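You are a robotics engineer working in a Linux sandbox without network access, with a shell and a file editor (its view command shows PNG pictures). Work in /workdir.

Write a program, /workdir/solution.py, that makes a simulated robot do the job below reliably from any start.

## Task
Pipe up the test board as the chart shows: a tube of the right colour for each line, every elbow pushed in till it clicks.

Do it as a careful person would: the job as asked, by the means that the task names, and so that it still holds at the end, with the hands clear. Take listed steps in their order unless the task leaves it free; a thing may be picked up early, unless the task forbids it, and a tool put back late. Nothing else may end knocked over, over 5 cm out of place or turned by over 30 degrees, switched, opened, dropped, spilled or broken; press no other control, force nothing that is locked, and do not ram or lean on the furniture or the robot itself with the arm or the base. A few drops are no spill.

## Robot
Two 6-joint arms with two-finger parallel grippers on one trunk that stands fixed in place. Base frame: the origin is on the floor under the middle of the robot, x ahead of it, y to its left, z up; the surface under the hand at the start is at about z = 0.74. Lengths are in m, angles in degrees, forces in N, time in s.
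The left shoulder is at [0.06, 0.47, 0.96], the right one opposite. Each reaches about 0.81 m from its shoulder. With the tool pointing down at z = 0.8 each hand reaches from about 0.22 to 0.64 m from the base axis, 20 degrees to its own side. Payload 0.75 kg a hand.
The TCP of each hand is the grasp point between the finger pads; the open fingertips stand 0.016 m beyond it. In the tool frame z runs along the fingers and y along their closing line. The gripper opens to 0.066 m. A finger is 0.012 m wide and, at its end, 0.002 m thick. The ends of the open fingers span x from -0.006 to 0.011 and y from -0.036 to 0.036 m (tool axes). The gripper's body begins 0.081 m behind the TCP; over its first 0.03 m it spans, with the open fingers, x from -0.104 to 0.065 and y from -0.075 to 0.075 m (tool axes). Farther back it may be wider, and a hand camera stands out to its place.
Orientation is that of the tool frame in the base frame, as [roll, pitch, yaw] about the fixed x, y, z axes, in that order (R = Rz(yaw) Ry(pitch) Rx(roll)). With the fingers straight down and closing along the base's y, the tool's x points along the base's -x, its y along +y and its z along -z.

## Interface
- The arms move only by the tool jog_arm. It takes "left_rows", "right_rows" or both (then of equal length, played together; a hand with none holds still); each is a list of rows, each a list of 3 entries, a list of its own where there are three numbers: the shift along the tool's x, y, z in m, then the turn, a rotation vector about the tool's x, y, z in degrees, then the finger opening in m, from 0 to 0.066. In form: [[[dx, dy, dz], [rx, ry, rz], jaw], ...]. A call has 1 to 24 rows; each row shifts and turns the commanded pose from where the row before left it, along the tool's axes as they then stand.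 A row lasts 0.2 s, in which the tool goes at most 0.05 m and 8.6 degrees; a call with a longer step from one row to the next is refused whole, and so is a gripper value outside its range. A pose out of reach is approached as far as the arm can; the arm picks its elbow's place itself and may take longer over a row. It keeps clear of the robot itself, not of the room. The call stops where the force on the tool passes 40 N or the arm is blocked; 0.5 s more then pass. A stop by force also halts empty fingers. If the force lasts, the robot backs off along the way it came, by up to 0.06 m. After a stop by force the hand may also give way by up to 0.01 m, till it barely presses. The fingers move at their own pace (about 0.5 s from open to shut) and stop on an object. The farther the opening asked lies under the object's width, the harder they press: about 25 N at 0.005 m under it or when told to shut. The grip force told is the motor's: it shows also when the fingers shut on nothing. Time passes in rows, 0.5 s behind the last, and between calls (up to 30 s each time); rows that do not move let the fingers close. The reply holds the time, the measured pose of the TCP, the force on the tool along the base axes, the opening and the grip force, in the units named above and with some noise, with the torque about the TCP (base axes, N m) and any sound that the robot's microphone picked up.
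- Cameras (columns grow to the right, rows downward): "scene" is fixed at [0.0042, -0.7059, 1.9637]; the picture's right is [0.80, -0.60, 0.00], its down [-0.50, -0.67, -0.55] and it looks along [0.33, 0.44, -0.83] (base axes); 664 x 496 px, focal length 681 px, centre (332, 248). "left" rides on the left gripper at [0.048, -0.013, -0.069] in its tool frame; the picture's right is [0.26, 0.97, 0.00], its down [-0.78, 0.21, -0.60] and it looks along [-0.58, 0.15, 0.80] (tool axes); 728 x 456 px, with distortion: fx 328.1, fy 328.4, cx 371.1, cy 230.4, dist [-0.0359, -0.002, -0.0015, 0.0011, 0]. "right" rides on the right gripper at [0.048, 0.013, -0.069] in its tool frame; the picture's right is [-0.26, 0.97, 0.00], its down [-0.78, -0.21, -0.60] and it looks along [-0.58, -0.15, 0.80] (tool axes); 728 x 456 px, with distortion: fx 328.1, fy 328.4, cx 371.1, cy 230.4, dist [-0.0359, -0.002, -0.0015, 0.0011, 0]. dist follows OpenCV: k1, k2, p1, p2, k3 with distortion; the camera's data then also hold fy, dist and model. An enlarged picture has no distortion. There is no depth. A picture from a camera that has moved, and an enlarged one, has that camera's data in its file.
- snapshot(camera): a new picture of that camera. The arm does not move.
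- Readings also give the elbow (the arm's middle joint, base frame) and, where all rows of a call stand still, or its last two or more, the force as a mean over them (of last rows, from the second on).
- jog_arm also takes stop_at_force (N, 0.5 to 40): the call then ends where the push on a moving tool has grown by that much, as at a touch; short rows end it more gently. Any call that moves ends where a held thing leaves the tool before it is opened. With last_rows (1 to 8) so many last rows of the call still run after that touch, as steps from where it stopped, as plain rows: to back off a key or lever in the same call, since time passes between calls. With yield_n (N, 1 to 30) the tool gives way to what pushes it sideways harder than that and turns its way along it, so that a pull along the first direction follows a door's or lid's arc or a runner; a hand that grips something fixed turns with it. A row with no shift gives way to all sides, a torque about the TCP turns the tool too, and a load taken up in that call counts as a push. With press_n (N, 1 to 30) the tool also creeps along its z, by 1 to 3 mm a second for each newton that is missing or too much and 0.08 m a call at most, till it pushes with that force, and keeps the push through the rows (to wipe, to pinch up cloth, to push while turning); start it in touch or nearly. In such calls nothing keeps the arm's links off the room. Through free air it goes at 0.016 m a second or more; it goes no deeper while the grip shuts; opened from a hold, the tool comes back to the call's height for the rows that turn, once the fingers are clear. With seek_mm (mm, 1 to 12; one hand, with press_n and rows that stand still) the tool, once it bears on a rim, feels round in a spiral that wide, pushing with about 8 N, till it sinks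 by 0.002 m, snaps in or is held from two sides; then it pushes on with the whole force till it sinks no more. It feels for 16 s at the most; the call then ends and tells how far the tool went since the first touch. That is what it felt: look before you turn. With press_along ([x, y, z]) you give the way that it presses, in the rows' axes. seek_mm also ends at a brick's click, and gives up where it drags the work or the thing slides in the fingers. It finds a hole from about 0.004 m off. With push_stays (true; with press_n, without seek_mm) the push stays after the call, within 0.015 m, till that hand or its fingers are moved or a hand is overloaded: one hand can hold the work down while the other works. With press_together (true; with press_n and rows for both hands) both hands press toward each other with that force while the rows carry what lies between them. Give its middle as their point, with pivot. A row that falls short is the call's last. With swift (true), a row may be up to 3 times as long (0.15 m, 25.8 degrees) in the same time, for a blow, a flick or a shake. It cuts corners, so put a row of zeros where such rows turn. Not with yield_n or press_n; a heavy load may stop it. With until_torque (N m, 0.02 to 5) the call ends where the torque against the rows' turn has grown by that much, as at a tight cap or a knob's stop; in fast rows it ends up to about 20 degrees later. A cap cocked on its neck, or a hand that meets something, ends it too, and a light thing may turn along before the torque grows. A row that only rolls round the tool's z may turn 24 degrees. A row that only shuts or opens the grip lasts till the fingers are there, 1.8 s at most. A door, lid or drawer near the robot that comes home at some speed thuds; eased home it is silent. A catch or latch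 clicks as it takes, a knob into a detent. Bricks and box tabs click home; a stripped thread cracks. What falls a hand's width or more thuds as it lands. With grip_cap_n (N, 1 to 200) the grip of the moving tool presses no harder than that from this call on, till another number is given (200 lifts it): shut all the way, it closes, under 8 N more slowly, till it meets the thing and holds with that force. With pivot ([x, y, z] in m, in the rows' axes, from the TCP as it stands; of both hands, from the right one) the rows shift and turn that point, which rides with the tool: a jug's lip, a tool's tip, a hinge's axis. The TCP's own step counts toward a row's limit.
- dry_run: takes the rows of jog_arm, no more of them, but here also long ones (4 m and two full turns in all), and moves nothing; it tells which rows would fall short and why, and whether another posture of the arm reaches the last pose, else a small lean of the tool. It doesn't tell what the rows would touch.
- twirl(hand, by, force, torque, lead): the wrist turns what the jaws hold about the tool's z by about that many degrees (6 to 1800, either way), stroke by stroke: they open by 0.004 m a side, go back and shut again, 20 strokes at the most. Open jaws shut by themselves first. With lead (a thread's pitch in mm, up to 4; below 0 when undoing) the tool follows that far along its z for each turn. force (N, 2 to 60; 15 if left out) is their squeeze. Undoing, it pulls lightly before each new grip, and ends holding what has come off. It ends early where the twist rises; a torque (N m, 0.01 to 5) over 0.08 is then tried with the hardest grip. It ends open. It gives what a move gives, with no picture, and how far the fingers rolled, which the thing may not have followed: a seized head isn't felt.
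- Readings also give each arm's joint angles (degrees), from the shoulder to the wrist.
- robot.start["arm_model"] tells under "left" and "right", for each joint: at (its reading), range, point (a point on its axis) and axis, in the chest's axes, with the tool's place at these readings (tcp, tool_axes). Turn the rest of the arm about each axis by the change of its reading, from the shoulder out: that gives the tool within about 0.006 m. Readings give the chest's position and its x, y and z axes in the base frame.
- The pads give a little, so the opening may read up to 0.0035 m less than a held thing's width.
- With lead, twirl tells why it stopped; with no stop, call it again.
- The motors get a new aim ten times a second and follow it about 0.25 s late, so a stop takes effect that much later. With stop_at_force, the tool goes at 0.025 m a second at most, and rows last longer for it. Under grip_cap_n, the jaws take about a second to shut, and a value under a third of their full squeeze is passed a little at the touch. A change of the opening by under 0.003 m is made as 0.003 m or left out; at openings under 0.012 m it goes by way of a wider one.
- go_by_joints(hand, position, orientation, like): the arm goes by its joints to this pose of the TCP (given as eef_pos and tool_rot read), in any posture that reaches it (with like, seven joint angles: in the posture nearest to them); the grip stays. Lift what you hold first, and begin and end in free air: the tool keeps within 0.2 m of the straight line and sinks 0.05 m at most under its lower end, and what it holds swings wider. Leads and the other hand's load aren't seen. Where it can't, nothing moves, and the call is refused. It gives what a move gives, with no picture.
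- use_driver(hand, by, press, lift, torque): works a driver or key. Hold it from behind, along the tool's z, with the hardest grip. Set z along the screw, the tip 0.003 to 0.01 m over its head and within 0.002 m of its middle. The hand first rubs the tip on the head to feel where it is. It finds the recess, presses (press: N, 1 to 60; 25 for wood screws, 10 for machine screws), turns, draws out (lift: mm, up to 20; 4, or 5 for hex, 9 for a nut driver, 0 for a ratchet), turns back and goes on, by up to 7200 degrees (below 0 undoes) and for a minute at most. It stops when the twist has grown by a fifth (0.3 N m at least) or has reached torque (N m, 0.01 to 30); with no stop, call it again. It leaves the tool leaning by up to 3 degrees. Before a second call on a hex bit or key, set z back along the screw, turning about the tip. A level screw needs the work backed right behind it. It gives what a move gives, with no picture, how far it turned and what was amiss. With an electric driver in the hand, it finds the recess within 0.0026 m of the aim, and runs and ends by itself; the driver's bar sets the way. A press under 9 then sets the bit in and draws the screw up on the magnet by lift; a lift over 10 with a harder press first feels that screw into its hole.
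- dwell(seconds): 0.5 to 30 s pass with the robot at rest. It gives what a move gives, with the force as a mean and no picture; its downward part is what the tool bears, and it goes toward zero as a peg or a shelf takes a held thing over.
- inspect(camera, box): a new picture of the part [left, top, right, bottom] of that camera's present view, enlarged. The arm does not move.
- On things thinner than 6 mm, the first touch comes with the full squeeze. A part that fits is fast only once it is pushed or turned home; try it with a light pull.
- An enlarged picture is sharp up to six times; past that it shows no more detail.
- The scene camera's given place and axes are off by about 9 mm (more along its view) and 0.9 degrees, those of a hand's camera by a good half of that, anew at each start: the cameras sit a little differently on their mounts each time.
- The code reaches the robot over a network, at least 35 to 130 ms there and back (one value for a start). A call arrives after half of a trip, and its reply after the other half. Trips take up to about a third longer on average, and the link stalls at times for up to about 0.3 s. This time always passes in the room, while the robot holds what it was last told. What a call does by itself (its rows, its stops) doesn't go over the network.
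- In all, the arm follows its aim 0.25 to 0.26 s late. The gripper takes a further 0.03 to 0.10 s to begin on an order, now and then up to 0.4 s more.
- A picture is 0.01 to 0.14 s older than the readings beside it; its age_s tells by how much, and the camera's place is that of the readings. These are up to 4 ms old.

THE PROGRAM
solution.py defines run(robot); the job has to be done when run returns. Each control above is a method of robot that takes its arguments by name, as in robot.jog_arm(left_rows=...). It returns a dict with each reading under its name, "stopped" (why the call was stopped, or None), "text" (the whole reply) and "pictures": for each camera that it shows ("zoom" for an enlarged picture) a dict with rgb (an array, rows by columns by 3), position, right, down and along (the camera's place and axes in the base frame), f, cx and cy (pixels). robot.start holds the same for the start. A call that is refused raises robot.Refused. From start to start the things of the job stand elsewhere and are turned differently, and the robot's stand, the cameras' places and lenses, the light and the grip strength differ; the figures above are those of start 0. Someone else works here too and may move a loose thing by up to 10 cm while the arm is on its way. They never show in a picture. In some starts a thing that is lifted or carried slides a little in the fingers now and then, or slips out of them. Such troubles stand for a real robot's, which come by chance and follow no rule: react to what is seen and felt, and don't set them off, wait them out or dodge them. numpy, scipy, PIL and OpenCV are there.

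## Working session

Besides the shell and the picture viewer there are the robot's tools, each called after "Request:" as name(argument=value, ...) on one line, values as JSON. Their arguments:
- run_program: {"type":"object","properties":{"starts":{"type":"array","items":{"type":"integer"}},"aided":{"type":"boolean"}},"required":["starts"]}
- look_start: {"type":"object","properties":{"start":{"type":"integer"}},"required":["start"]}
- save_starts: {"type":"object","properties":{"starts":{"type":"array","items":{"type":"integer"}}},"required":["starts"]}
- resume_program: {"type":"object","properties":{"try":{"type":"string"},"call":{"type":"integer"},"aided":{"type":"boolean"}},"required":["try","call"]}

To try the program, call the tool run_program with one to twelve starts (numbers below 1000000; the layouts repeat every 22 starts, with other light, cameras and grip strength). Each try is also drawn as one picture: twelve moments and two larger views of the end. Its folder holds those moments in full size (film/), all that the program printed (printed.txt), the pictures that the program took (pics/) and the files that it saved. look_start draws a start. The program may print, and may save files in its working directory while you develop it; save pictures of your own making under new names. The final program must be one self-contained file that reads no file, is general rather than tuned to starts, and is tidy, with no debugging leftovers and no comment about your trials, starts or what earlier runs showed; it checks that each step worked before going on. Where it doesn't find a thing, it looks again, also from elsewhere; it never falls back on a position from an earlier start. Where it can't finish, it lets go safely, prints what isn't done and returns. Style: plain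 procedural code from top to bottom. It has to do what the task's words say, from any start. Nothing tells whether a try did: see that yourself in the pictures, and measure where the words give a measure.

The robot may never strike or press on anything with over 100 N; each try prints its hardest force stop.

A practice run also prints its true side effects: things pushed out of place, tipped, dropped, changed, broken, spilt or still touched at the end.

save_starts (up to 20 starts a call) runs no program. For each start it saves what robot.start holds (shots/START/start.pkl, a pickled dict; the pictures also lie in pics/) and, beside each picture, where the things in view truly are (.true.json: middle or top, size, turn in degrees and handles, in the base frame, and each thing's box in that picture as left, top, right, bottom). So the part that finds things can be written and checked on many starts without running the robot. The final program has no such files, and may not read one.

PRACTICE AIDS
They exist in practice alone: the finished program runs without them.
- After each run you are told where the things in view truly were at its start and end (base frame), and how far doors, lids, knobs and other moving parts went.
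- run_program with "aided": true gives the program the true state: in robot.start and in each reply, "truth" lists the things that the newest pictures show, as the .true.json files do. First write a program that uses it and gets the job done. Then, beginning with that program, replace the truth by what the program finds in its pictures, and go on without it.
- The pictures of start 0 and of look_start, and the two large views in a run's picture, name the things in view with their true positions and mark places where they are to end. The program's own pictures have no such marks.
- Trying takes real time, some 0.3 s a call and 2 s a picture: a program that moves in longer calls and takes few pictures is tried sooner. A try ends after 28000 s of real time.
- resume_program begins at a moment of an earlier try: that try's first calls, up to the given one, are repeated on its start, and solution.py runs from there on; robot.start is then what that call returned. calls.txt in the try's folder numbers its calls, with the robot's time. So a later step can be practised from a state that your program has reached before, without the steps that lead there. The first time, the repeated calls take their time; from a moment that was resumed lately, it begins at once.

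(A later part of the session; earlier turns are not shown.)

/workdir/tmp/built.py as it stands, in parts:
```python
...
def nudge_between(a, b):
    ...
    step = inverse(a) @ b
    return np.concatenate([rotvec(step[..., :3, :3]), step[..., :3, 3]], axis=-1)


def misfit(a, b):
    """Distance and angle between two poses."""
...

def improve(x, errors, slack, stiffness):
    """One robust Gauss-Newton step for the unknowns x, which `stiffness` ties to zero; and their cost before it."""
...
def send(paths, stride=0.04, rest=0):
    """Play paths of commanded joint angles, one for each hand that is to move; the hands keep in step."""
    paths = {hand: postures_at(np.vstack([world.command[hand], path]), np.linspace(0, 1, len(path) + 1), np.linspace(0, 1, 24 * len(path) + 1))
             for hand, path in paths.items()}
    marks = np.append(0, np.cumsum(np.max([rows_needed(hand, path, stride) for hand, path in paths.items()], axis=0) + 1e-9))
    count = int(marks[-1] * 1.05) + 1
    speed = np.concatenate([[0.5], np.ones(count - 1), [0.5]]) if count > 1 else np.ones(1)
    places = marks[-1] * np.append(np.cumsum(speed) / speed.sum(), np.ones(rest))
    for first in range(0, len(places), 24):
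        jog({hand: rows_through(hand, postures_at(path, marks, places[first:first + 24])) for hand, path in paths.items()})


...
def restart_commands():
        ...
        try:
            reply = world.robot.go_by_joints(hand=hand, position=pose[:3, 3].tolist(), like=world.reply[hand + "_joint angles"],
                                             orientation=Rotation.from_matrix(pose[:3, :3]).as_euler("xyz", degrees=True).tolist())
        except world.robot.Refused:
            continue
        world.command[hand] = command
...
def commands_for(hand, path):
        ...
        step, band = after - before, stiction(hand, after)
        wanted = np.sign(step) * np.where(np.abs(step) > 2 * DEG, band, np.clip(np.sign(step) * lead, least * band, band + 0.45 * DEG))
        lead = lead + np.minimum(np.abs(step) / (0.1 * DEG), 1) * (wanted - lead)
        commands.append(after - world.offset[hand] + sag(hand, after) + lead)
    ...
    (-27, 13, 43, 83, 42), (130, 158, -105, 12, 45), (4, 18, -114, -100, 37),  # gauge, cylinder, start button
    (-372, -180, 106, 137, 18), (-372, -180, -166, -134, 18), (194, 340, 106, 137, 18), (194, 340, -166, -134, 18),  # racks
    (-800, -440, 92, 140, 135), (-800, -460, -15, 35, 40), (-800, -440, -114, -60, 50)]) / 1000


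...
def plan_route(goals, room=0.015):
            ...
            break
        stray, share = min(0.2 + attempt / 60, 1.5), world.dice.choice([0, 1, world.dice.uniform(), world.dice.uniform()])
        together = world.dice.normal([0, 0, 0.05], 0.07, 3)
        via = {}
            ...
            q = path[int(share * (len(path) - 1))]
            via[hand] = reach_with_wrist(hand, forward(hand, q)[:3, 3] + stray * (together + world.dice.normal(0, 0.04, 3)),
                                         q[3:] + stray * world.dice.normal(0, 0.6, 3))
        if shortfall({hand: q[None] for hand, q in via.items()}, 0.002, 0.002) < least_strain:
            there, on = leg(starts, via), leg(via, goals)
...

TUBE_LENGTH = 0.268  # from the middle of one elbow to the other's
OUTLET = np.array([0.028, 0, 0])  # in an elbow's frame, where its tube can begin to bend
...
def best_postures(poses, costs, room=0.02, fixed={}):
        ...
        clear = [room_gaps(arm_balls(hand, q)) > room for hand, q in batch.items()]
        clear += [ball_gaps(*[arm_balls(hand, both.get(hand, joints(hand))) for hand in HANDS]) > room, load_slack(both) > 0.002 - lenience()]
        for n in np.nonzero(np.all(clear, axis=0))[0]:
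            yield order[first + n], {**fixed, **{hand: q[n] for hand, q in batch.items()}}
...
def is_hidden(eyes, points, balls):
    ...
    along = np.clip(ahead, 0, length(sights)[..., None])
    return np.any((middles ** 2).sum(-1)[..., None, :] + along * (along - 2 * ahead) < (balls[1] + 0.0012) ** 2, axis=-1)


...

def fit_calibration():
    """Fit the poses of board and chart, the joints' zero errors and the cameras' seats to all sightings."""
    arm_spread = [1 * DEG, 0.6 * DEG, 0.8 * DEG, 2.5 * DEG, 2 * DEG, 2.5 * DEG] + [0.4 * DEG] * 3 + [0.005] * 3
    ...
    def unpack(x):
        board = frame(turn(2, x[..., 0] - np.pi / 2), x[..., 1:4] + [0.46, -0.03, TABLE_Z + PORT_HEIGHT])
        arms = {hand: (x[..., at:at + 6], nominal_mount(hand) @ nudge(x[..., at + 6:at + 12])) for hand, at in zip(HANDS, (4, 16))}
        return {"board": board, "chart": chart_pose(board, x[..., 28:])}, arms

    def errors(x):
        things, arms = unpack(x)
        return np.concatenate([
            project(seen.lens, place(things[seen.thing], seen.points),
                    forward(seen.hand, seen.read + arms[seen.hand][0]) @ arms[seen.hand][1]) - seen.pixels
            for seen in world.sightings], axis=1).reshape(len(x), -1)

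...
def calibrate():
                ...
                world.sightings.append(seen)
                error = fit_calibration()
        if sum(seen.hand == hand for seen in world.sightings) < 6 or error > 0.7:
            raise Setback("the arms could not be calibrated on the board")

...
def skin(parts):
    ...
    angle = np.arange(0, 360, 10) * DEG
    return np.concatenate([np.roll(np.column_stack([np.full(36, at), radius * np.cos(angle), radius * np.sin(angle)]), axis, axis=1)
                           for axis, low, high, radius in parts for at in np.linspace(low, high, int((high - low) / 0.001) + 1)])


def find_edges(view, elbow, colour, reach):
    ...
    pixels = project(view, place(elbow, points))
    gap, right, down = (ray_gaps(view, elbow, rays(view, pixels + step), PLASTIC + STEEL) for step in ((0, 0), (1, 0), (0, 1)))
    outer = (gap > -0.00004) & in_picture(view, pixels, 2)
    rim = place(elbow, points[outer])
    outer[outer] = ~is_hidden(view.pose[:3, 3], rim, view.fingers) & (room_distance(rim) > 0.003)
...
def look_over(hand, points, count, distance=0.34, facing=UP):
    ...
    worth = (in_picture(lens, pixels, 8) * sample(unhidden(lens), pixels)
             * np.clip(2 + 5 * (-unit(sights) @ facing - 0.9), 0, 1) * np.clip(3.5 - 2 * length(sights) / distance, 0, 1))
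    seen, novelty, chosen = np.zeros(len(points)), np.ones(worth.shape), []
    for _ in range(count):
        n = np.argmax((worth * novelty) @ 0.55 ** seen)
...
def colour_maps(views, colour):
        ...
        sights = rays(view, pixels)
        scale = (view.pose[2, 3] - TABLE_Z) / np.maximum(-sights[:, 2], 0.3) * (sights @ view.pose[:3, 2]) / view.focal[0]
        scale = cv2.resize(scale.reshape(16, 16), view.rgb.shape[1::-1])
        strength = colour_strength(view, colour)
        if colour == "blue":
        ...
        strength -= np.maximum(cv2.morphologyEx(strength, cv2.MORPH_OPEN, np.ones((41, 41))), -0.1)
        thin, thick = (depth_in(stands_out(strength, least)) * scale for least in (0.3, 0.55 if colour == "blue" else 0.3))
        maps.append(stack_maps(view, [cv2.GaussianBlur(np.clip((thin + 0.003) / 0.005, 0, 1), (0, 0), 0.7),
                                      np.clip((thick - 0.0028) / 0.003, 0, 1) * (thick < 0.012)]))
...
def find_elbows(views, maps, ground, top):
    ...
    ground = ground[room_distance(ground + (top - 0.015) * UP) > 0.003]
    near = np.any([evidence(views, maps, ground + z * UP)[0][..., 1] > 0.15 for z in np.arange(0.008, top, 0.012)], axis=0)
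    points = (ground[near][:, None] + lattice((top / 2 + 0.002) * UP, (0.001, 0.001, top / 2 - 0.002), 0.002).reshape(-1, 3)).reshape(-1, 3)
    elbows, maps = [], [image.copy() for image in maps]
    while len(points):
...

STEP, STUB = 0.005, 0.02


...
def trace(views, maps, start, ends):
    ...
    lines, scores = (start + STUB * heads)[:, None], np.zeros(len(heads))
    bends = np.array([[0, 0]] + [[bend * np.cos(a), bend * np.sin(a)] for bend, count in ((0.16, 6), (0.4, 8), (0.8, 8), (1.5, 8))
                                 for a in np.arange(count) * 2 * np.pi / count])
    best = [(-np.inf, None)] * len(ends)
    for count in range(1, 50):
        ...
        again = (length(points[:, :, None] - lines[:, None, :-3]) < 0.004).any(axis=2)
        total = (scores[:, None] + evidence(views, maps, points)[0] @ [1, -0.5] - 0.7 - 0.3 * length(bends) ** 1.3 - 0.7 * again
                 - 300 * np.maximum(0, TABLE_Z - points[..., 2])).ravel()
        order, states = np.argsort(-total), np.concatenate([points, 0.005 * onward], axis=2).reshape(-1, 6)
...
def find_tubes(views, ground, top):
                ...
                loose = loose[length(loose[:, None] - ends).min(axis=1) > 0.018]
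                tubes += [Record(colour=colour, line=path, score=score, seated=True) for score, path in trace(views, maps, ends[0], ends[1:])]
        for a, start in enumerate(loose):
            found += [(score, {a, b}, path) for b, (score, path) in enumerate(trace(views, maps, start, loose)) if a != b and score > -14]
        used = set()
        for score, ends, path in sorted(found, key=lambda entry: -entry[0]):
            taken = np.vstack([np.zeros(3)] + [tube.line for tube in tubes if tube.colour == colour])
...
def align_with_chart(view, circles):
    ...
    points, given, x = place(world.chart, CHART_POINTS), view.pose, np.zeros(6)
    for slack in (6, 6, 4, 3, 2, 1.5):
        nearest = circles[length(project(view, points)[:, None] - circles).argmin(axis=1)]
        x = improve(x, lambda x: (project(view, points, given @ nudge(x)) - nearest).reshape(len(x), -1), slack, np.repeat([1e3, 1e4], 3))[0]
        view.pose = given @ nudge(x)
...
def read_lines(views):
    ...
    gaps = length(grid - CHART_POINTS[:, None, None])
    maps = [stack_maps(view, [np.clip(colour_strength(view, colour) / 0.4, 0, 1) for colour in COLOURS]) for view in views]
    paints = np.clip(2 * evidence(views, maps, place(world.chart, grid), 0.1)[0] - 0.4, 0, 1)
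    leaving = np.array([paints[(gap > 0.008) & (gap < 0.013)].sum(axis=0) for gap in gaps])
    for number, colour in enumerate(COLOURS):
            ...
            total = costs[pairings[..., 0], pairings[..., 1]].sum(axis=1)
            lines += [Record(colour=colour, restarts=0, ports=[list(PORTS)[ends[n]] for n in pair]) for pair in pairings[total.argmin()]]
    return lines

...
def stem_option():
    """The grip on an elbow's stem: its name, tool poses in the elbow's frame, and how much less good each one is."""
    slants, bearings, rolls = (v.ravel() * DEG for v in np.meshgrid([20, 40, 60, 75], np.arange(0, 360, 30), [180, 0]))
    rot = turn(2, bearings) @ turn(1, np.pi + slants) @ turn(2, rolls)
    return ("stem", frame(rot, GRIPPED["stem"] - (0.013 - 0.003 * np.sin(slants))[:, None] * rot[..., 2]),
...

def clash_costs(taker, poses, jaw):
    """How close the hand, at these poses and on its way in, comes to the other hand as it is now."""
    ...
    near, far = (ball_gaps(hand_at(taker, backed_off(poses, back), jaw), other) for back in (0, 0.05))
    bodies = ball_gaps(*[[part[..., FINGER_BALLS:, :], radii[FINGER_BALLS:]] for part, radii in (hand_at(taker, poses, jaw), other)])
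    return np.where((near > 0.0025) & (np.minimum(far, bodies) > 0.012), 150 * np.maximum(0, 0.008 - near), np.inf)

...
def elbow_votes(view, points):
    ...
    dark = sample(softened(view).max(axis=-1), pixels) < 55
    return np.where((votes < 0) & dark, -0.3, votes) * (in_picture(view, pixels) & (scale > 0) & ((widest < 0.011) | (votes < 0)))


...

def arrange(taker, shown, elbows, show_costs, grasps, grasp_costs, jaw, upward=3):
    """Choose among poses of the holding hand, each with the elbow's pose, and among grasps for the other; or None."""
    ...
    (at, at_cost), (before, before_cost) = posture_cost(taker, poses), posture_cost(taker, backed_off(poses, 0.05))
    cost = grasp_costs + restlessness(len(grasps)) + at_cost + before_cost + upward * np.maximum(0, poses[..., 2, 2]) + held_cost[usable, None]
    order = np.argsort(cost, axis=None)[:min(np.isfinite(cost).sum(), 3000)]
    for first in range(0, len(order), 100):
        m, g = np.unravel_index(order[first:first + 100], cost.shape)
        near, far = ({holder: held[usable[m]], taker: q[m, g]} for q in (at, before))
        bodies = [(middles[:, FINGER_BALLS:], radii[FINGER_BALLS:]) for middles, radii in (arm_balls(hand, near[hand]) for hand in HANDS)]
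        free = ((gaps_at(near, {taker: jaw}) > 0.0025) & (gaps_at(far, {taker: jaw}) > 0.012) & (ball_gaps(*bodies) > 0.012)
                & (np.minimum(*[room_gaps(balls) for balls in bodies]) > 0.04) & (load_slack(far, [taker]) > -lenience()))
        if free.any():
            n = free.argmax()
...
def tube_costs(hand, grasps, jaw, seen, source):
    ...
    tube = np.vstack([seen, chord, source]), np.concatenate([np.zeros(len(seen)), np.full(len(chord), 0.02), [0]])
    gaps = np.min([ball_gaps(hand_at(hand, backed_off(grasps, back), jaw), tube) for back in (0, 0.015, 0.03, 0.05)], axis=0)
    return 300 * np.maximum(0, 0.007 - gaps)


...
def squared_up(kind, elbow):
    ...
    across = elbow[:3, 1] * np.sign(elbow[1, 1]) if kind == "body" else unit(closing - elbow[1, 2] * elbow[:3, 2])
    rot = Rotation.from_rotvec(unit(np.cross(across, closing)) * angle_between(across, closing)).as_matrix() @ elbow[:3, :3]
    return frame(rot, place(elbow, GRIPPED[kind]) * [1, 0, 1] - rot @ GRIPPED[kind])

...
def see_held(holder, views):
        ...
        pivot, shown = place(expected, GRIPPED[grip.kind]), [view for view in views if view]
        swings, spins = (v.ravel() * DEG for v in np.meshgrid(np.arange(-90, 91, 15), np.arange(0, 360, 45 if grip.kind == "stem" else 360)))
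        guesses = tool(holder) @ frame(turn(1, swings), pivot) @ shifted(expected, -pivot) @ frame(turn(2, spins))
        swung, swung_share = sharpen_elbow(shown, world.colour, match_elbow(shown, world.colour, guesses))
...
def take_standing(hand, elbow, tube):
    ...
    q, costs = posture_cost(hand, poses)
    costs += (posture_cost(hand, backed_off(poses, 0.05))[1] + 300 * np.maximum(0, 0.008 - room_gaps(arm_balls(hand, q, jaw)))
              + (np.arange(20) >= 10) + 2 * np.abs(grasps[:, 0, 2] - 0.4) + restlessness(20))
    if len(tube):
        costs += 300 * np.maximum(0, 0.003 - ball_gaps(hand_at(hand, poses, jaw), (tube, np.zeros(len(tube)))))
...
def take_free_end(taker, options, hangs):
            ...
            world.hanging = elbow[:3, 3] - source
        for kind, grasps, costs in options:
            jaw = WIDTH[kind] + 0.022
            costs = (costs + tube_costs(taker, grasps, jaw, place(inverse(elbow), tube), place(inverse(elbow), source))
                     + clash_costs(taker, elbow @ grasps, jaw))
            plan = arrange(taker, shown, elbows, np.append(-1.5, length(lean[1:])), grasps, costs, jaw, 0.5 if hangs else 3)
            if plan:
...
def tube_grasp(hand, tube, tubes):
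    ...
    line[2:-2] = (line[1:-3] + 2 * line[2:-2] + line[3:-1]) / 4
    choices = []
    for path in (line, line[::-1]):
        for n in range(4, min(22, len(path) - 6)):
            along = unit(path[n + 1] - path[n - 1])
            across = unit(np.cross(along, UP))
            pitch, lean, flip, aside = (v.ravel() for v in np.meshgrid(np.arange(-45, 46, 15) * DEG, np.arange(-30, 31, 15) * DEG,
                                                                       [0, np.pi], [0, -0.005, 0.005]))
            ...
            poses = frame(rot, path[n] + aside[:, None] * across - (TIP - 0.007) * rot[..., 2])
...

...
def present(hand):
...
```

```bash
cd /workdir && cat dev/ed.py && cat > tmp/tidy1.py <<'EOF'
from ed import edit
edit('b_move.py',
('''    paths = {hand: postures_at(np.vstack([world.command[hand], path]), np.linspace(0, 1, len(path) + 1), np.linspace(0, 1, 24 * len(path) + 1))
             for hand, path in paths.items()}
    marks = np.append(0, np.cumsum(np.max([rows_needed(hand, path, stride) for hand, path in paths.items()], axis=0) + 1e-9))
''','''    paths = {hand: postures_at(np.vstack([world.command[hand], path]), np.linspace(0, 1, len(path) + 1),
                               np.linspace(0, 1, 24 * len(path) + 1)) for hand, path in paths.items()}
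    shares = np.max([rows_needed(hand, path, stride) for hand, path in paths.items()], axis=0)
    marks = np.append(0, np.cumsum(shares + 1e-9))
'''),
('''        jog({hand: rows_through(hand, postures_at(path, marks, places[first:first + 24])) for hand, path in paths.items()})
''','''        batch = places[first:first + 24]
        jog({hand: rows_through(hand, postures_at(path, marks, batch)) for hand, path in paths.items()})
'''),
('''        try:
            reply = world.robot.go_by_joints(hand=hand, position=pose[:3, 3].tolist(), like=world.reply[hand + "_joint angles"],
                                             orientation=Rotation.from_matrix(pose[:3, :3]).as_euler("xyz", degrees=True).tolist())
''','''        angles = Rotation.from_matrix(pose[:3, :3]).as_euler("xyz", degrees=True)
        try:
            reply = world.robot.go_by_joints(hand=hand, position=pose[:3, 3].tolist(), orientation=angles.tolist(),
                                             like=world.reply[hand + "_joint angles"])
'''),
('''        wanted = np.sign(step) * np.where(np.abs(step) > 2 * DEG, band, np.clip(np.sign(step) * lead, least * band, band + 0.45 * DEG))
''','''        kept = np.clip(np.sign(step) * lead, least * band, band + 0.45 * DEG)
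        wanted = np.sign(step) * np.where(np.abs(step) > 2 * DEG, band, kept)
'''))
edit('b_room.py',
('''    (-372, -180, 106, 137, 18), (-372, -180, -166, -134, 18), (194, 340, 106, 137, 18), (194, 340, -166, -134, 18),  # racks
    (-800, -440, 92, 140, 135), (-800, -460, -15, 35, 40), (-800, -440, -114, -60, 50)]) / 1000
''','''    (-372, -180, 106, 137, 18), (-372, -180, -166, -134, 18),  # the racks on the left
    (194, 340, 106, 137, 18), (194, 340, -166, -134, 18),  # the racks on the right
    (-800, -440, 92, 140, 135), (-800, -460, -15, 35, 40), (-800, -440, -114, -60, 50),  # the gear at the far left
]) / 1000
'''),
('''        stray, share = min(0.2 + attempt / 60, 1.5), world.dice.choice([0, 1, world.dice.uniform(), world.dice.uniform()])
''','''        stray = min(0.2 + attempt / 60, 1.5)
        share = world.dice.choice([0, 1, world.dice.uniform(), world.dice.uniform()])
'''),
('''            via[hand] = reach_with_wrist(hand, forward(hand, q)[:3, 3] + stray * (together + world.dice.normal(0, 0.04, 3)),
                                         q[3:] + stray * world.dice.normal(0, 0.6, 3))
''','''            spot = forward(hand, q)[:3, 3] + stray * (together + world.dice.normal(0, 0.04, 3))
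            via[hand] = reach_with_wrist(hand, spot, q[3:] + stray * world.dice.normal(0, 0.6, 3))
'''),
('''        clear += [ball_gaps(*[arm_balls(hand, both.get(hand, joints(hand))) for hand in HANDS]) > room, load_slack(both) > 0.002 - lenience()]
''','''        clear.append(ball_gaps(*[arm_balls(hand, both.get(hand, joints(hand))) for hand in HANDS]) > room)
        clear.append(load_slack(both) > 0.002 - lenience())
'''),
('''TUBE_LENGTH = 0.268 ''','''# ---------------------------------------------------------------- moving with a tube in the hands

TUBE_LENGTH = 0.268 '''))
edit('c_camera.py',
('''    return np.any((middles ** 2).sum(-1)[..., None, :] + along * (along - 2 * ahead) < (balls[1] + 0.0012) ** 2, axis=-1)
''','''    squares = (middles ** 2).sum(-1)[..., None, :] + along * (along - 2 * ahead)
    return np.any(squares < (balls[1] + 0.0012) ** 2, axis=-1)
'''))
edit('d_board.py',
('''        arms = {hand: (x[..., at:at + 6], nominal_mount(hand) @ nudge(x[..., at + 6:at + 12])) for hand, at in zip(HANDS, (4, 16))}
''','''        arms = {hand: (x[..., at:at + 6], nominal_mount(hand) @ nudge(x[..., at + 6:at + 12]))
                for hand, at in zip(HANDS, (4, 16))}
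'''))
edit('e_elbow.py',
('''    return np.concatenate([np.roll(np.column_stack([np.full(36, at), radius * np.cos(angle), radius * np.sin(angle)]), axis, axis=1)
                           for axis, low, high, radius in parts for at in np.linspace(low, high, int((high - low) / 0.001) + 1)])
''','''    return np.concatenate([
        np.roll(np.column_stack([np.full(36, at), radius * np.cos(angle), radius * np.sin(angle)]), axis, axis=1)
        for axis, low, high, radius in parts for at in np.linspace(low, high, int((high - low) / 0.001) + 1)])
'''),
('''    gap, right, down = (ray_gaps(view, elbow, rays(view, pixels + step), PLASTIC + STEEL) for step in ((0, 0), (1, 0), (0, 1)))
''','''    gap, right, down = (ray_gaps(view, elbow, rays(view, pixels + step), PLASTIC + STEEL)
                        for step in ((0, 0), (1, 0), (0, 1)))
'''))
edit('f_table.py',
('''             * np.clip(2 + 5 * (-unit(sights) @ facing - 0.9), 0, 1) * np.clip(3.5 - 2 * length(sights) / distance, 0, 1))
''','''             * np.clip(2 + 5 * (-unit(sights) @ facing - 0.9), 0, 1)
             * np.clip(3.5 - 2 * length(sights) / distance, 0, 1))
'''),
('''        scale = (view.pose[2, 3] - TABLE_Z) / np.maximum(-sights[:, 2], 0.3) * (sights @ view.pose[:3, 2]) / view.focal[0]
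        scale = cv2.resize(scale.reshape(16, 16), view.rgb.shape[1::-1])
''','''        depth = (view.pose[2, 3] - TABLE_Z) / np.maximum(-sights[:, 2], 0.3) * (sights @ view.pose[:3, 2])
        scale = cv2.resize((depth / view.focal[0]).reshape(16, 16), view.rgb.shape[1::-1])
'''),
('''        thin, thick = (depth_in(stands_out(strength, least)) * scale for least in (0.3, 0.55 if colour == "blue" else 0.3))
''','''        thin = depth_in(stands_out(strength, 0.3)) * scale
        thick = depth_in(stands_out(strength, 0.55)) * scale if colour == "blue" else thin
'''),
('''    near = np.any([evidence(views, maps, ground + z * UP)[0][..., 1] > 0.15 for z in np.arange(0.008, top, 0.012)], axis=0)
    points = (ground[near][:, None] + lattice((top / 2 + 0.002) * UP, (0.001, 0.001, top / 2 - 0.002), 0.002).reshape(-1, 3)).reshape(-1, 3)
''','''    layers = [evidence(views, maps, ground + z * UP)[0][..., 1] > 0.15 for z in np.arange(0.008, top, 0.012)]
    column = lattice((top / 2 + 0.002) * UP, (0.001, 0.001, top / 2 - 0.002), 0.002).reshape(-1, 3)
    points = (ground[np.any(layers, axis=0)][:, None] + column).reshape(-1, 3)
'''),
('''STEP, STUB = 0.005, 0.02
''','''STEP, STUB = 0.005, 0.02  # between the points of a traced tube, and from an elbow's middle to the first of them
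'''),
('''    bends = np.array([[0, 0]] + [[bend * np.cos(a), bend * np.sin(a)] for bend, count in ((0.16, 6), (0.4, 8), (0.8, 8), (1.5, 8))
''','''    bends = np.array([[0, 0]] + [[bend * np.cos(a), bend * np.sin(a)]
                                 for bend, count in ((0.16, 6), (0.4, 8), (0.8, 8), (1.5, 8))
'''),
('''- 0.3 * length(bends) ** 1.3 - 0.7 * again
                 - 300 *''','''- 0.3 * length(bends) ** 1.3
                 - 0.7 * again - 300 *'''),
('''                tubes += [Record(colour=colour, line=path, score=score, seated=True) for score, path in trace(views, maps, ends[0], ends[1:])]
''','''                (score, path), = trace(views, maps, ends[0], ends[1:])
                tubes.append(Record(colour=colour, line=path, score=score, seated=True))
'''),
('''            found += [(score, {a, b}, path) for b, (score, path) in enumerate(trace(views, maps, start, loose)) if a != b and score > -14]
''','''            found += [(score, {a, b}, path) for b, (score, path) in enumerate(trace(views, maps, start, loose))
                      if a != b and score > -14]
'''))
edit('f_z_chart.py',
('''    for slack in (6, 6, 4, 3, 2, 1.5):
''','''
    def errors(x):
        return (project(view, points, given @ nudge(x)) - nearest).reshape(len(x), -1)

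    for slack in (6, 6, 4, 3, 2, 1.5):
'''),
('''improve(x, lambda x: (project(view, points, given @ nudge(x)) - nearest).reshape(len(x), -1), slack,''','''improve(x, errors, slack,'''),
('''    maps = [stack_maps(view, [np.clip(colour_strength(view, colour) / 0.4, 0, 1) for colour in COLOURS]) for view in views]
''','''    maps = [stack_maps(view, [np.clip(colour_strength(view, colour) / 0.4, 0, 1) for colour in COLOURS])
            for view in views]
'''),
('''            lines += [Record(colour=colour, restarts=0, ports=[list(PORTS)[ends[n]] for n in pair]) for pair in pairings[total.argmin()]]
''','''            for pair in pairings[total.argmin()]:
                lines.append(Record(colour=colour, ports=[list(PORTS)[ends[n]] for n in pair], restarts=0))
'''),
('''            error = fit_calibration()
            note("calibrated", error)
''','''            fit_calibration()
'''))
edit('g_take.py',
('''    bodies = ball_gaps(*[[part[..., FINGER_BALLS:, :], radii[FINGER_BALLS:]] for part, radii in (hand_at(taker, poses, jaw), other)])
''','''    bodies = ball_gaps(without_fingers(hand_at(taker, poses, jaw)), without_fingers(other))
'''),
('''def clash_costs(''','''def without_fingers(balls):
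    return balls[0][..., FINGER_BALLS:, :], balls[1][FINGER_BALLS:]


def clash_costs('''),
('''    return np.where((votes < 0) & dark, -0.3, votes) * (in_picture(view, pixels) & (scale > 0) & ((widest < 0.011) | (votes < 0)))
''','''    telling = in_picture(view, pixels) & (scale > 0) & ((widest < 0.011) | (votes < 0))
    return np.where((votes < 0) & dark, -0.3, votes) * telling
'''),
('''at_cost + before_cost + upward * np.maximum(0, poses[..., 2, 2]) + held_cost[usable, None]
''','''at_cost + before_cost
    cost = cost + upward * np.maximum(0, poses[..., 2, 2]) + held_cost[usable, None]
'''),
('''        bodies = [(middles[:, FINGER_BALLS:], radii[FINGER_BALLS:]) for middles, radii in (arm_balls(hand, near[hand]) for hand in HANDS)]
        free = ((gaps_at(near, {taker: jaw}) > 0.0025) & (gaps_at(far, {taker: jaw}) > 0.012) & (ball_gaps(*bodies) > 0.012)
                & (np.minimum(*[room_gaps(balls) for balls in bodies]) > 0.04) & (load_slack(far, [taker]) > -lenience()))
''','''        bodies = [without_fingers(arm_balls(hand, near[hand])) for hand in HANDS]
        free = ((gaps_at(near, {taker: jaw}) > 0.0025) & (gaps_at(far, {taker: jaw}) > 0.012)
                & (ball_gaps(*bodies) > 0.012) & (np.minimum(*[room_gaps(balls) for balls in bodies]) > 0.04)
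                & (load_slack(far, [taker]) > -lenience()))
'''),
('''    gaps = np.min([ball_gaps(hand_at(hand, backed_off(grasps, back), jaw), tube) for back in (0, 0.015, 0.03, 0.05)], axis=0)
    return 300 * np.maximum(0, 0.007 - gaps)
''','''    gaps = [ball_gaps(hand_at(hand, backed_off(grasps, back), jaw), tube) for back in (0, 0.015, 0.03, 0.05)]
    return 300 * np.maximum(0, 0.007 - np.min(gaps, axis=0))
'''),
('''    rot = Rotation.from_rotvec(unit(np.cross(across, closing)) * angle_between(across, closing)).as_matrix() @ elbow[:3, :3]
''','''    twist = unit(np.cross(across, closing)) * angle_between(across, closing)
    rot = Rotation.from_rotvec(twist).as_matrix() @ elbow[:3, :3]
'''),
('''        swings, spins = (v.ravel() * DEG for v in np.meshgrid(np.arange(-90, 91, 15), np.arange(0, 360, 45 if grip.kind == "stem" else 360)))
''','''        swings, spins = angle_grid(range(-90, 91, 15), range(0, 360, 45) if grip.kind == "stem" else [0])
'''),
('''    slants, bearings, rolls = (v.ravel() * DEG for v in np.meshgrid([20, 40, 60, 75], np.arange(0, 360, 30), [180, 0]))
''','''    slants, bearings, rolls = angle_grid([20, 40, 60, 75], range(0, 360, 30), [180, 0])
'''),
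('''    costs += (posture_cost(hand, backed_off(poses, 0.05))[1] + 300 * np.maximum(0, 0.008 - room_gaps(arm_balls(hand, q, jaw)))
''','''    costs += (posture_cost(hand, backed_off(poses, 0.05))[1]
              + 300 * np.maximum(0, 0.008 - room_gaps(arm_balls(hand, q, jaw)))
'''),
('''        for kind, grasps, costs in options:
''','''        show_costs = np.append(-1.5, length(lean[1:]))
        for kind, grasps, costs in options:
'''),
('''elbows, np.append(-1.5, length(lean[1:])), grasps,''','''elbows, show_costs, grasps,'''))
edit('a_head.py',
('''def improve(''','''def angle_grid(*degrees):
    """All combinations of the given angles, in radians."""
    return [angles.ravel() * DEG for angles in np.meshgrid(*degrees)]


def improve('''))
edit('h_pick.py',
('''            pitch, lean, flip, aside = (v.ravel() for v in np.meshgrid(np.arange(-45, 46, 15) * DEG, np.arange(-30, 31, 15) * DEG,
                                                                       [0, np.pi], [0, -0.005, 0.005]))
            rot = np.column_stack([along, across, np.cross(along, across)]) @ turn(0, lean) @ turn(1, pitch) @ turn(2, flip)
''','''            axes = np.column_stack([along, across, np.cross(along, across)])
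            rot = axes @ turn(0, lean) @ turn(1, pitch) @ turn(2, flip)
'''),
('''    choices = []
    for path in (line, line[::-1]):
''','''    grid = np.meshgrid(np.arange(-45, 46, 15) * DEG, np.arange(-30, 31, 15) * DEG, [0, np.pi], [0, -0.005, 0.005])
    pitch, lean, flip, aside = (values.ravel() for values in grid)
    middles, radii = tube_balls(tubes)
    choices = []
    for path in (line, line[::-1]):
'''),
('''150 * np.abs(aside) + 300 * max(0, 0.04 - length(path[n] - path[0]))
''','''150 * np.abs(aside)
                    + 300 * max(0, 0.04 - length(path[n] - path[0]))
'''),
('''            middles, radii = tube_balls(tubes)
            foreign = (length(middles - path[n]) > 0.02) | (length(middles[:, None] - path[n - 3:n + 6]).min(axis=1) > 0.002)
''','''            foreign = ((length(middles - path[n]) > 0.02)
                       | (length(middles[:, None] - path[n - 3:n + 6]).min(axis=1) > 0.002))
            others = middles[foreign], radii[foreign]
'''),
('''0.004), (middles[foreign], radii[foreign])))''','''0.004), others))'''),
('''    top = go_to_first(((n, {hand: lower[n]}) for n, _ in best_postures({hand: poses}, costs)), "lift the tube", stride=0.025)
''','''    halfway = ((n, {hand: lower[n]}) for n, _ in best_postures({hand: poses}, costs))
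    top = go_to_first(halfway, "lift the tube", stride=0.025)
'''),
('''    poses = tool_pose(spots, draw(20, 100, 3000) * DEG, outward(hand, spots.mean(axis=0)) + draw(-1, 1, 3000), draw(-np.pi, np.pi, 3000))
''','''    poses = tool_pose(spots, draw(20, 100, 3000) * DEG, outward(hand, spots.mean(axis=0)) + draw(-1, 1, 3000),
                      draw(-np.pi, np.pi, 3000))
'''),
('''    poses = {side: forward(side, reach_with_wrist(side, spots[side], joints(side)[3:] * draw(0.6, 1, (1000, 3)))) for side in HANDS}
''','''    poses = {side: eased_poses(side, spots[side], 0.6) for side in HANDS}
'''),
('''def give_up_end(''','''def eased_poses(hand, spots, least):
    """Tool poses at the spots, with the wrist's angles eased at random to no less than a share of what they are."""
    return forward(hand, reach_with_wrist(hand, spots, joints(hand)[3:] * world.dice.uniform(least, 1, spots.shape)))


def give_up_end('''),
('''    poses = forward(hand, reach_with_wrist(hand, spots, joints(hand)[3:] * world.dice.uniform(0.3, 1, spots.shape)))
''','''    poses = eased_poses(hand, spots, 0.3)
'''),
('''    bring_outlet(hand, place(world.board, draw([0.22, 0.02, 0.25], [0.32, 0.1, 0.28], (4000, 3)) * [SIDE[hand], 1, 1]), 0, None)
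''','''    beside = draw([0.22, 0.02, 0.25], [0.32, 0.1, 0.28], (4000, 3)) * [SIDE[hand], 1, 1]
    bring_outlet(hand, place(world.board, beside), 0, None)
'''),
('''    lower_to(hand, tool(hand)[:3, 3] * FLAT + draw([-0.16, -0.03, TABLE_Z + 0.045], [-0.1, 0.03, TABLE_Z + 0.06], (2000, 3)))
''','''    below = tool(hand)[:3, 3] * FLAT + TABLE_Z * UP
    lower_to(hand, below + draw([-0.16, -0.03, 0.045], [-0.1, 0.03, 0.06], (2000, 3)))
'''))
edit('i_insert.py',
('''    costs = 3 * (costs + posture_cost(hand, shifted(poses, 0.05 * UP))[1]) + 300 * np.maximum(0, 0.012 - gaps[:, FINGER_BALLS:].min(axis=1))
''','''    costs = (3 * (costs + posture_cost(hand, shifted(poses, 0.05 * UP))[1])
             + 300 * np.maximum(0, 0.012 - gaps[:, FINGER_BALLS:].min(axis=1)))
'''),
('''    middles, rot = draw.uniform([0.33, -0.06, 0.92], [0.5, 0.06, 1.15], (20000, 3)), Rotation.random(20000, random_state=draw).as_matrix()
''','''    middles = draw.uniform([0.33, -0.06, 0.92], [0.5, 0.06, 1.15], (20000, 3))
    rot = Rotation.random(20000, random_state=draw).as_matrix()
'''),
('''        end = frame(rot @ turn(2, way), middles) @ frame(turn(0, draw.uniform(-np.pi, np.pi, 20000)), (0.0015 - TAUT / 2, 0, 0))
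        poses[hand] = end @ frame(Rotation.from_rotvec(awry).as_matrix()) @ inverse(frame(origin=OUTLET)) @ inverse(world.grip[hand].elbow)
''','''        end = frame(turn(0, draw.uniform(-np.pi, np.pi, 20000)), (0.0015 - TAUT / 2, 0, 0))
        outlets = frame(rot @ turn(2, way), middles) @ end @ frame(Rotation.from_rotvec(awry).as_matrix())
        poses[hand] = outlets @ inverse(frame(origin=OUTLET)) @ inverse(world.grip[hand].elbow)
'''),
('''                points = np.vstack([place(forward(hand, q) @ world.grip[hand].elbow, CORE[2:6]), mouth(port) + 0.006 * AROUND * FLAT])
''','''                stem = place(forward(hand, q) @ world.grip[hand].elbow, CORE[2:6])
                points = np.vstack([stem, mouth(port) + 0.006 * AROUND[:4] * FLAT])
'''),
('''points[:8], 0.21''','''points, 0.21'''),
('''    tip = stem_tip(hand, port)
    return -SEATED - 0.0015 < tip[2] < -0.002 and length(tip[:2]) < 0.005 and angle_between(held_elbow(hand)[:3, 2], -UP) < 11 * DEG
''','''    tip, lean = stem_tip(hand, port), angle_between(held_elbow(hand)[:3, 2], -UP)
    return -SEATED - 0.0015 < tip[2] < -0.002 and length(tip[:2]) < 0.005 and lean < 11 * DEG
'''),
('''    poses = backed_off(tool_pose(mouth(port) + 0.0035 * UP, draw(0, 40, 1500) * DEG, *draw(-np.pi, np.pi, (2, 1500))), TIP)
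''','''    tips = tool_pose(mouth(port) + 0.0035 * UP, draw(0, 40, 1500) * DEG, *draw(-np.pi, np.pi, (2, 1500)))
    poses = backed_off(tips, TIP)
'''),
(''' + 20 * poses[:, 2, 1] ** 2 + 5 * sum((poses''',''' + 20 * poses[:, 2, 1] ** 2
    costs += 5 * sum((poses'''),
(''' + world.dice.uniform(0, 1, 25) + 500 * np''',''' + world.dice.uniform(0, 1, 25)
    costs += 500 * np'''),
('''    tilts, headings, rolls = (v.ravel() * DEG for v in np.meshgrid(range(0, 50, 5), range(0, 360, 15), (-90, 90)))
''','''    tilts, headings, rolls = angle_grid(range(0, 50, 5), range(0, 360, 15), (-90, 90))
'''))
edit('z_main.py',
('''        poses = forward(hand, reach_with_wrist(hand, spots, joints(hand)[3:] * draw(0.6, 1, (1000, 3))))
        go_to_first(best_postures({hand: poses}, costs), "make room")
''','''        go_to_first(best_postures({hand: eased_poses(hand, spots, 0.6)}, costs), "make room")
'''),
('''                cost = (min(grasp.cost, 50) + 4 * burden(tube, tubes) + max(0, -tube.score - 5) + 0.5 * lines.index(wanted[0])
                        + sum(length(tube.line - spot).min() < 0.01 for spot in world.missed) + 30 * aside * (area == "board"))
''','''                misses = sum(length(tube.line - spot).min() < 0.01 for spot in world.missed)
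                cost = (min(grasp.cost, 50) + 4 * burden(tube, tubes) + max(0, -tube.score - 5)
                        + 0.5 * lines.index(wanted[0]) + misses + 30 * aside * (area == "board"))
'''),
('''    world.line, world.colour, world.anchor, world.last_survey, world.stretched, world.steps = line, line.colour, None, None, False, 0
''','''    world.line, world.colour, world.anchor = line, line.colour, None
    world.last_survey, world.stretched, world.steps = None, False, 0
'''),
('''    line.ports.sort(key=lambda port: (line.colour == "blue" and port in VALVE_PORTS, length(mouth(port)[:2] - [0.35, 0])))
''','''    hard_to_see = VALVE_PORTS if line.colour == "blue" else ()
    line.ports.sort(key=lambda port: (port in hard_to_see, length(mouth(port)[:2] - [0.35, 0])))
'''),
(('''def begin(robot):''','''def prepare():'''),'''def begin(robot):
    start = robot.start
    chest = np.round(start["chest position"], 3)
    world.robot, world.dice = robot, np.random.default_rng(0)
    world.shoulder = {hand: chest + start["arm_model"][hand]["point"][1] for hand in HANDS}

    # First guesses, which the calibration replaces.
    world.calibration = np.zeros(31)
    world.offset = {hand: np.zeros(6) for hand in HANDS}  # from the joints' readings to their true angles
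    world.mount = {hand: nominal_mount(hand) for hand in HANDS}  # the cameras' poses on the tools
    world.board = frame(turn(2, -np.pi / 2), [0.46, -0.03, TABLE_Z + PORT_HEIGHT])
    world.chart, world.chart_box = chart_pose(world.board, np.zeros(3)), ((-0.36, -0.17, -0.3), (0.36, 0.15, 0.03))

    # The loose tubes.
    world.tubes, world.last_survey = {area: [] for area in HANDS + ("board",)}, None
    world.unsure = set(HANDS)  # sides of the table that have to be looked over
    world.strayed = set()  # colours of tubes that may lie on the board
    world.missed = []  # spots at which a pinch failed

    # The progress.
    world.lines, world.line, world.mishaps = [], None, 0
    world.filled = set()  # ports whose elbow has clicked
    world.doubtful = set()  # those of them that have to be pressed once more
    world.visits = dict.fromkeys(PORTS, 0)
    world.blocked = None  # a port over which a tube may run
    world.entered = world.clicked = False  # how far the elbow in work has got with its port
    world.anchor, world.span = None, SPAN  # where the first end of the tube in work is seated, and its leash

    # The arms.
    world.read = {}
    take_readings(start)
    world.command, world.adrift = dict(world.read), set(HANDS)
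    world.grip, world.jaw = dict.fromkeys(HANDS), dict.fromkeys(HANDS, JAW_OPEN)
    world.camera_bias = {hand: start["pictures"][hand]["position"] - (tool(hand) @ world.mount[hand])[:3, 3]
                         for hand in HANDS}
    world.lens = {hand: make_view(hand, start["pictures"][hand]) for hand in HANDS}


'''),
('''        left = ", ".join("-".join(line.ports) for line in open_lines()) or "all lines"
        print(f"Not done: {left} ({setback}).")
''','''        sure = world.filled - world.doubtful
        undone = ["-".join(line.ports) for line in world.lines if not sure.issuperset(line.ports)]
        print(f"Not done: {', '.join(undone) or 'all lines'} ({setback}).")
'''))
EOF
cp tmp/built.py tmp/built_old.py; dev/py tmp/tidy1.py && python3 dev/build.py tmp/built.py && awk 'length>120' tmp/built.py; grep -n "^def " tmp/built.py | wc -l
```

```text
def edit(path,*pairs):
    path='/workdir/src/'+path if '/' not in path else path
    s=open(path).read()
    for a,b in pairs:
        if isinstance(a,tuple):
            i=s.index(a[0]); j=s.index(a[1],i+1) if a[1] else len(s); s=s[:i]+b+s[j:]
        else:
            assert s.count(a)==1,(path,a,s.count(a))
            s=s.replace(a,b)
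    open(path,'w').write(s)
unused: set()
2628 lines, longest 120
223
```

```bash
cd /workdir && python3 - <<'EOF'
import ast
t=ast.parse(open('tmp/built.py').read())
print([ (f.name,f.end_lineno-f.lineno) for f in t.body if isinstance(f,ast.FunctionDef) and not ast.get_docstring(f)])
EOF
cat dev/harness.py | head -90; ls runs/051_start67 | grep -v -E "^(n|v|cp)[0-9]"; cat runs/051_start67/pics/100_*.json 2>/dev/null | head -c 600
```

```text
[('unit', 1), ('length', 1), ('frame', 4), ('inverse', 2), ('shifted', 1), ('rotvec', 1), ('angle_between', 1), ('lattice', 1), ('forward', 1), ('joint_margin', 2), ('read_pose', 2), ('take_readings', 5), ('joints', 1), ('opening', 1), ('glide', 4), ('set_jaw', 2), ('box_distance', 1), ('room_gaps', 1), ('travel', 3), ('nominal_mount', 5), ('given_pose', 2), ('camera_at', 1), ('make_view', 7), ('rays', 4), ('in_picture', 2), ('snapshot', 2), ('mouth', 1), ('sight_ports', 3), ('softened', 1), ('colour_strength', 4), ('sample', 5), ('pixel_size', 1), ('pause', 1), ('backed_off', 1), ('hand_at', 2), ('without_fingers', 1), ('look_at', 1), ('eye', 1), ('held_elbow', 1), ('hold', 1), ('holders', 1), ('check_grips', 6), ('views_of_held', 1), ('pickers', 1), ('is_in_bore', 2), ('park', 1), ('reach_cost', 1), ('open_ports', 1), ('begin_line', 2), ('begin', 35), ('run', 9)]
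"""Dev helpers: load the parts into one module, log calls, keep checkpoints."""
import glob, pickle, sys, time, types, traceback, os, copy
import numpy as np
np.set_printoptions(precision=4,suppress=True,linewidth=200)
def source(): return ''.join(open(f).read() for f in sorted(glob.glob('/workdir/src/*.py')))
def load(text=None):
    m=types.ModuleType('sol'); sys.modules['sol']=m
    if text is None:
        for f in sorted(glob.glob('/workdir/src/*.py')): exec(compile(open(f).read(),f,'exec'),m.__dict__)
    else: exec(compile(text,'program.py','exec'),m.__dict__)
    return m
class Proxy:
    def __init__(s,robot,base=0):
        s.robot=robot; s.start=robot.start; s.Refused=robot.Refused; s.n=base; s.f=open('log.txt','w',buffering=1); s.last=None; s.t=0; s.trace=(); s.stop=lambda:False; s.rec=open('rec.pkl','wb'); s.steps=0
    def say(s,*a): print(f'[{s.n} {s.t:.0f}s]',*a,file=s.f)
    def __getattr__(s,name):
        def call(**kw):
            r=getattr(s.robot,name)(**kw); s.n+=1; s.last=r; s.t=r.get('t',s.t)
            extra={k:v for k,v in r.items() if k not in('text','pictures','truth','t','taken') and v is not None and not k.startswith(('left_','right_','chest')) and 'allow a turn' not in k and 'times; it has' not in k and 'stops so far' not in k}
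            if extra: s.say('   reply:',extra)
            if name=='jog_arm':
                m=sys.modules['sol']; pickle.dump(dict(n=s.n,kw=kw,r={k:v for k,v in r.items() if k not in('pictures','truth','text')},cmd=dict(m.world.command)),s.rec); s.rec.flush()
            if s.trace and name not in('snapshot','inspect'):
                m=sys.modules['sol']
                for h in s.trace: s.say('  ',name,h,'pos',np.array(r[h+'_eef_pos']),'cmd',m.forward(h,m.world.command[h])[:3,3],'F',r[h+'_ft_force'],'M',r[h+'_moment'],'op',r[h+'_opening'],r[h+'_grasp_force'])
            return r
        return call
def save(m,name):
    w={k:v for k,v in m.world.__dict__.items() if k!='robot'}; w['calls']=m.world.robot.n
    pickle.dump(w,open(name,'wb'))
def restore(m,path,robot=None):
    w=pickle.load(open(path,'rb')); m.world.__dict__.update(dict(dice=np.random.default_rng(0),grip={'left':None,'right':None},anchor=None)); m.world.__dict__.update(dict(heard=set(),strayed=set(),missed=[],entered=False,steps=0,line=None)); m.world.__dict__.update(w)
    W=m.world; W.__dict__.setdefault('blocked',None); W.__dict__.setdefault('clicked','snap' in W.heard); W.__dict__.setdefault('doubtful',set(W.filled) if 'pop' in W.heard else set()); W.__dict__.setdefault("visits",dict.fromkeys(m.PORTS,0)); W.strayed=W.strayed if isinstance(W.strayed,set) else set(); W.__dict__.setdefault("adrift",set()); W.__dict__.setdefault('still',False); W.__dict__.setdefault('stubborn',set())
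    if isinstance(W.chart,tuple): W.chart,W.chart_box=W.chart[0],W.chart[1:]
    if hasattr(W,'tubes'):
        W.tubes.setdefault('board',[])
        for t in sum(W.tubes.values(),[]): t.__dict__.setdefault('seated',len(getattr(t,'ports',()))==2)
    for l in getattr(W,'lines',[]): l.__dict__.setdefault('restarts',l.__dict__.get('put_down',0))
    for g in W.grip.values():
        if g and not hasattr(g,'spent'): g.spent,g.way=(0.042,m.unit(g.outlet-g.stub)) if g.kind=='tube' else (0,g.elbow[:3,0])
    if robot is not None: m.world.robot=Proxy(robot,w['calls']); return m.world.robot
def drive(robot,cp=None,stop=None,after=None):
    """Run the parts from the start or from a checkpoint; the program text is kept in the try's folder."""
    open('program.py','w').write(source()); m=load(); t0=time.time()
    P=restore(m,cp,robot) if cp else Proxy(robot)
    if 100<=start_number()<200:
        K=['dropa',None,'dropa','drop',None,'downa','halfa']; k=2*start_number()%7; inject(m,K[k:]+K[:k])
    if stop: P.stop=lambda:stop(m.world,P)
    try:
        if cp: m.take_readings(robot.start); (after or (lambda m:m.work()))(m)
        else: m.run(P)
    except Exception as e:
        P.say(traceback.format_exc()); print('ended by',repr(e)[:200])
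    report(m,robot); save(m,'end.pkl'); print("filled",len(m.world.filled),'mishaps',m.world.mishaps,'calls',P.n,'real',round(time.time()-t0))
def report(m,robot):
    """true height (mm above 0.777) of the elbow at each port, as far as the cameras show it"""
    seen={}
    for cam in('scene','left','right'):
        for t in robot.snapshot(camera=cam).get('truth') or []:
            if 'elbow' in t['name']:
                c=np.array(t['centre']); p=min(m.PORTS,key=lambda p:m.length(m.mouth(p)[:2]-c[:2]))
                if m.length(m.mouth(p)[:2]-c[:2])<0.012 and c[2]<0.8: seen[p]=(t['name'][0],round((c[2]-0.777)*1000,1))
    print('seen',len(seen),' '.join(f'{p}:{c}{z:g}' for p,(c,z) in seen.items()))
def load_views(path):
    import cv2
    vs,elbow,colour=pickle.load(open(path,'rb'))
    return [types.SimpleNamespace(**dict(v,rgb=cv2.imdecode(v['rgb'],1))) for v in vs],elbow,colour
def auto(robot):
    """the newest checkpoint that goes with the moment resumed"""
    import re
    s=robot.start; best=None
    for d in sorted(glob.glob('/workdir/runs/*_start'+os.getcwd().split('_start')[-1].split('_')[0]))[::-1]:
        for f in glob.glob(d+'/cp*.pkl'):
            w=pickle.load(open(f,'rb'))
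            gap=sum(np.abs(np.array(w['reply'][h+'_eef_pos'])-s[h+'_eef_pos']).sum() for h in('left','right'))+0.001*abs(w['reply']['t']-s['t'])
            if best is None or gap<best[0]-1e-9: best=gap,f
        if best and best[0]<0.003: break
    print('from',best); return best[1]
def start_number(): return int(os.getcwd().split('_start')[-1].split('_')[0].split('/')[0])
def inject(m,kinds):
    """dev only: one made-up fault for each tube, in turn"""
    w=m.world; step0,press0=m.next_step,m.press; S=dict(done=set())
    def kind():
        n=len(w.filled)//2
        return None if n in S['done'] else kinds[n%len(kinds)]
    def mark(): w.robot.say('FAULT',kind()); S['done'].add(len(w.filled)//2)
    def slip(h): m.set_jaw(h,0.03); m.pause(1.0); m.set_jaw(h,0)
    def next_step():
        H=m.holders(); k=kind(); one=len(H)==1 and w.grip[H[0]].kind!='tube'
        if k=='drop' and one and w.anchor is None or k=='dropa' and one and w.anchor is not None and w.grip[H[0]].kind=='body': mark(); slip(H[0])
calls.txt
end.pkl
film
film.png
log.txt
pics
printed.txt
program.py
rec.pkl
solution.py
```

```bash
cd /workdir && cat > tmp/tidy2.py <<'EOF'
import re,glob
docs={
'lattice':"A grid of points that reaches `half` from its middle along each axis.",
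'forward':"The tool's pose at joint angles q.",
'joints':"The true joint angles of an arm.",
'take_readings':"Keep a reply as the newest word on where the arms are.",
'glide':"Move a tool straight to a pose close by.",
'room_gaps':"The least gap of a set of balls to the room and to the robot's stand.",
'travel':"Move a tool to a pose by a free way.",
'nominal_mount':"The pose of a hand's camera in the tool's frame, as built.",
'make_view':"A picture with the true pose of its camera, and the fingers that may hide things in it.",
'rays':"The directions in which pixels of a view look.",
'sight_ports':"The ports that a view shows, if the board is within a shift and a turn (degrees) of where it is thought.",
'colour_strength':"For each pixel, how much it has a colour.",
'sample':"An image's values at pixels.",
'pixel_size':"How long a pixel of a view is at the depth of points.",
'backed_off':"Tool pose(s), drawn back along the fingers.",
'hand_at':"The balls that fill a gripper at tool poses.",
'hold':"Keep in mind that a hand holds an elbow, by which part, and the elbow's pose in the tool's frame.",
'check_grips':"Make sure by the fingers' opening that nothing has slipped out.",
'pickers':"The hands that work in an area of the table.",
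'is_in_bore':"Whether the held elbow's stem stands upright in a port, so that it may be pushed.",
'reach_cost':"How hard it is for a hand to seat an elbow in a port, at best.",
'begin':"Set up all that the program keeps in mind.",
}
for f in glob.glob('/workdir/src/*.py'):
    s=open(f).read()
    for k,d in docs.items():
        s=re.sub(r'(?m)^(def %s\(.*\):\n)(?!    """)'%k,lambda m:m.group(1)+'    """%s"""\n'%d,s)
    open(f,'w').write(s)
EOF
python3 tmp/tidy2.py && python3 dev/build.py && head -5 runs/051_start67/calls.txt | cut -c1-300; grep -c snap runs/051_start67/calls.txt; grep -n -i -E "start [0-9]|trial|debug|run [0-9]|note\(|print" solution.py; python3 -c "import solution"
```

```text
unused: set()
2650 lines, longest 120
1 1.1 s go_by_joints
2 1.9 s go_by_joints
3 4.7 s jog_arm
4 8.7 s jog_arm
5 9.3 s snapshot
173
2649:        print(f"Not done: {', '.join(undone) or 'all lines'} ({setback}).")
```

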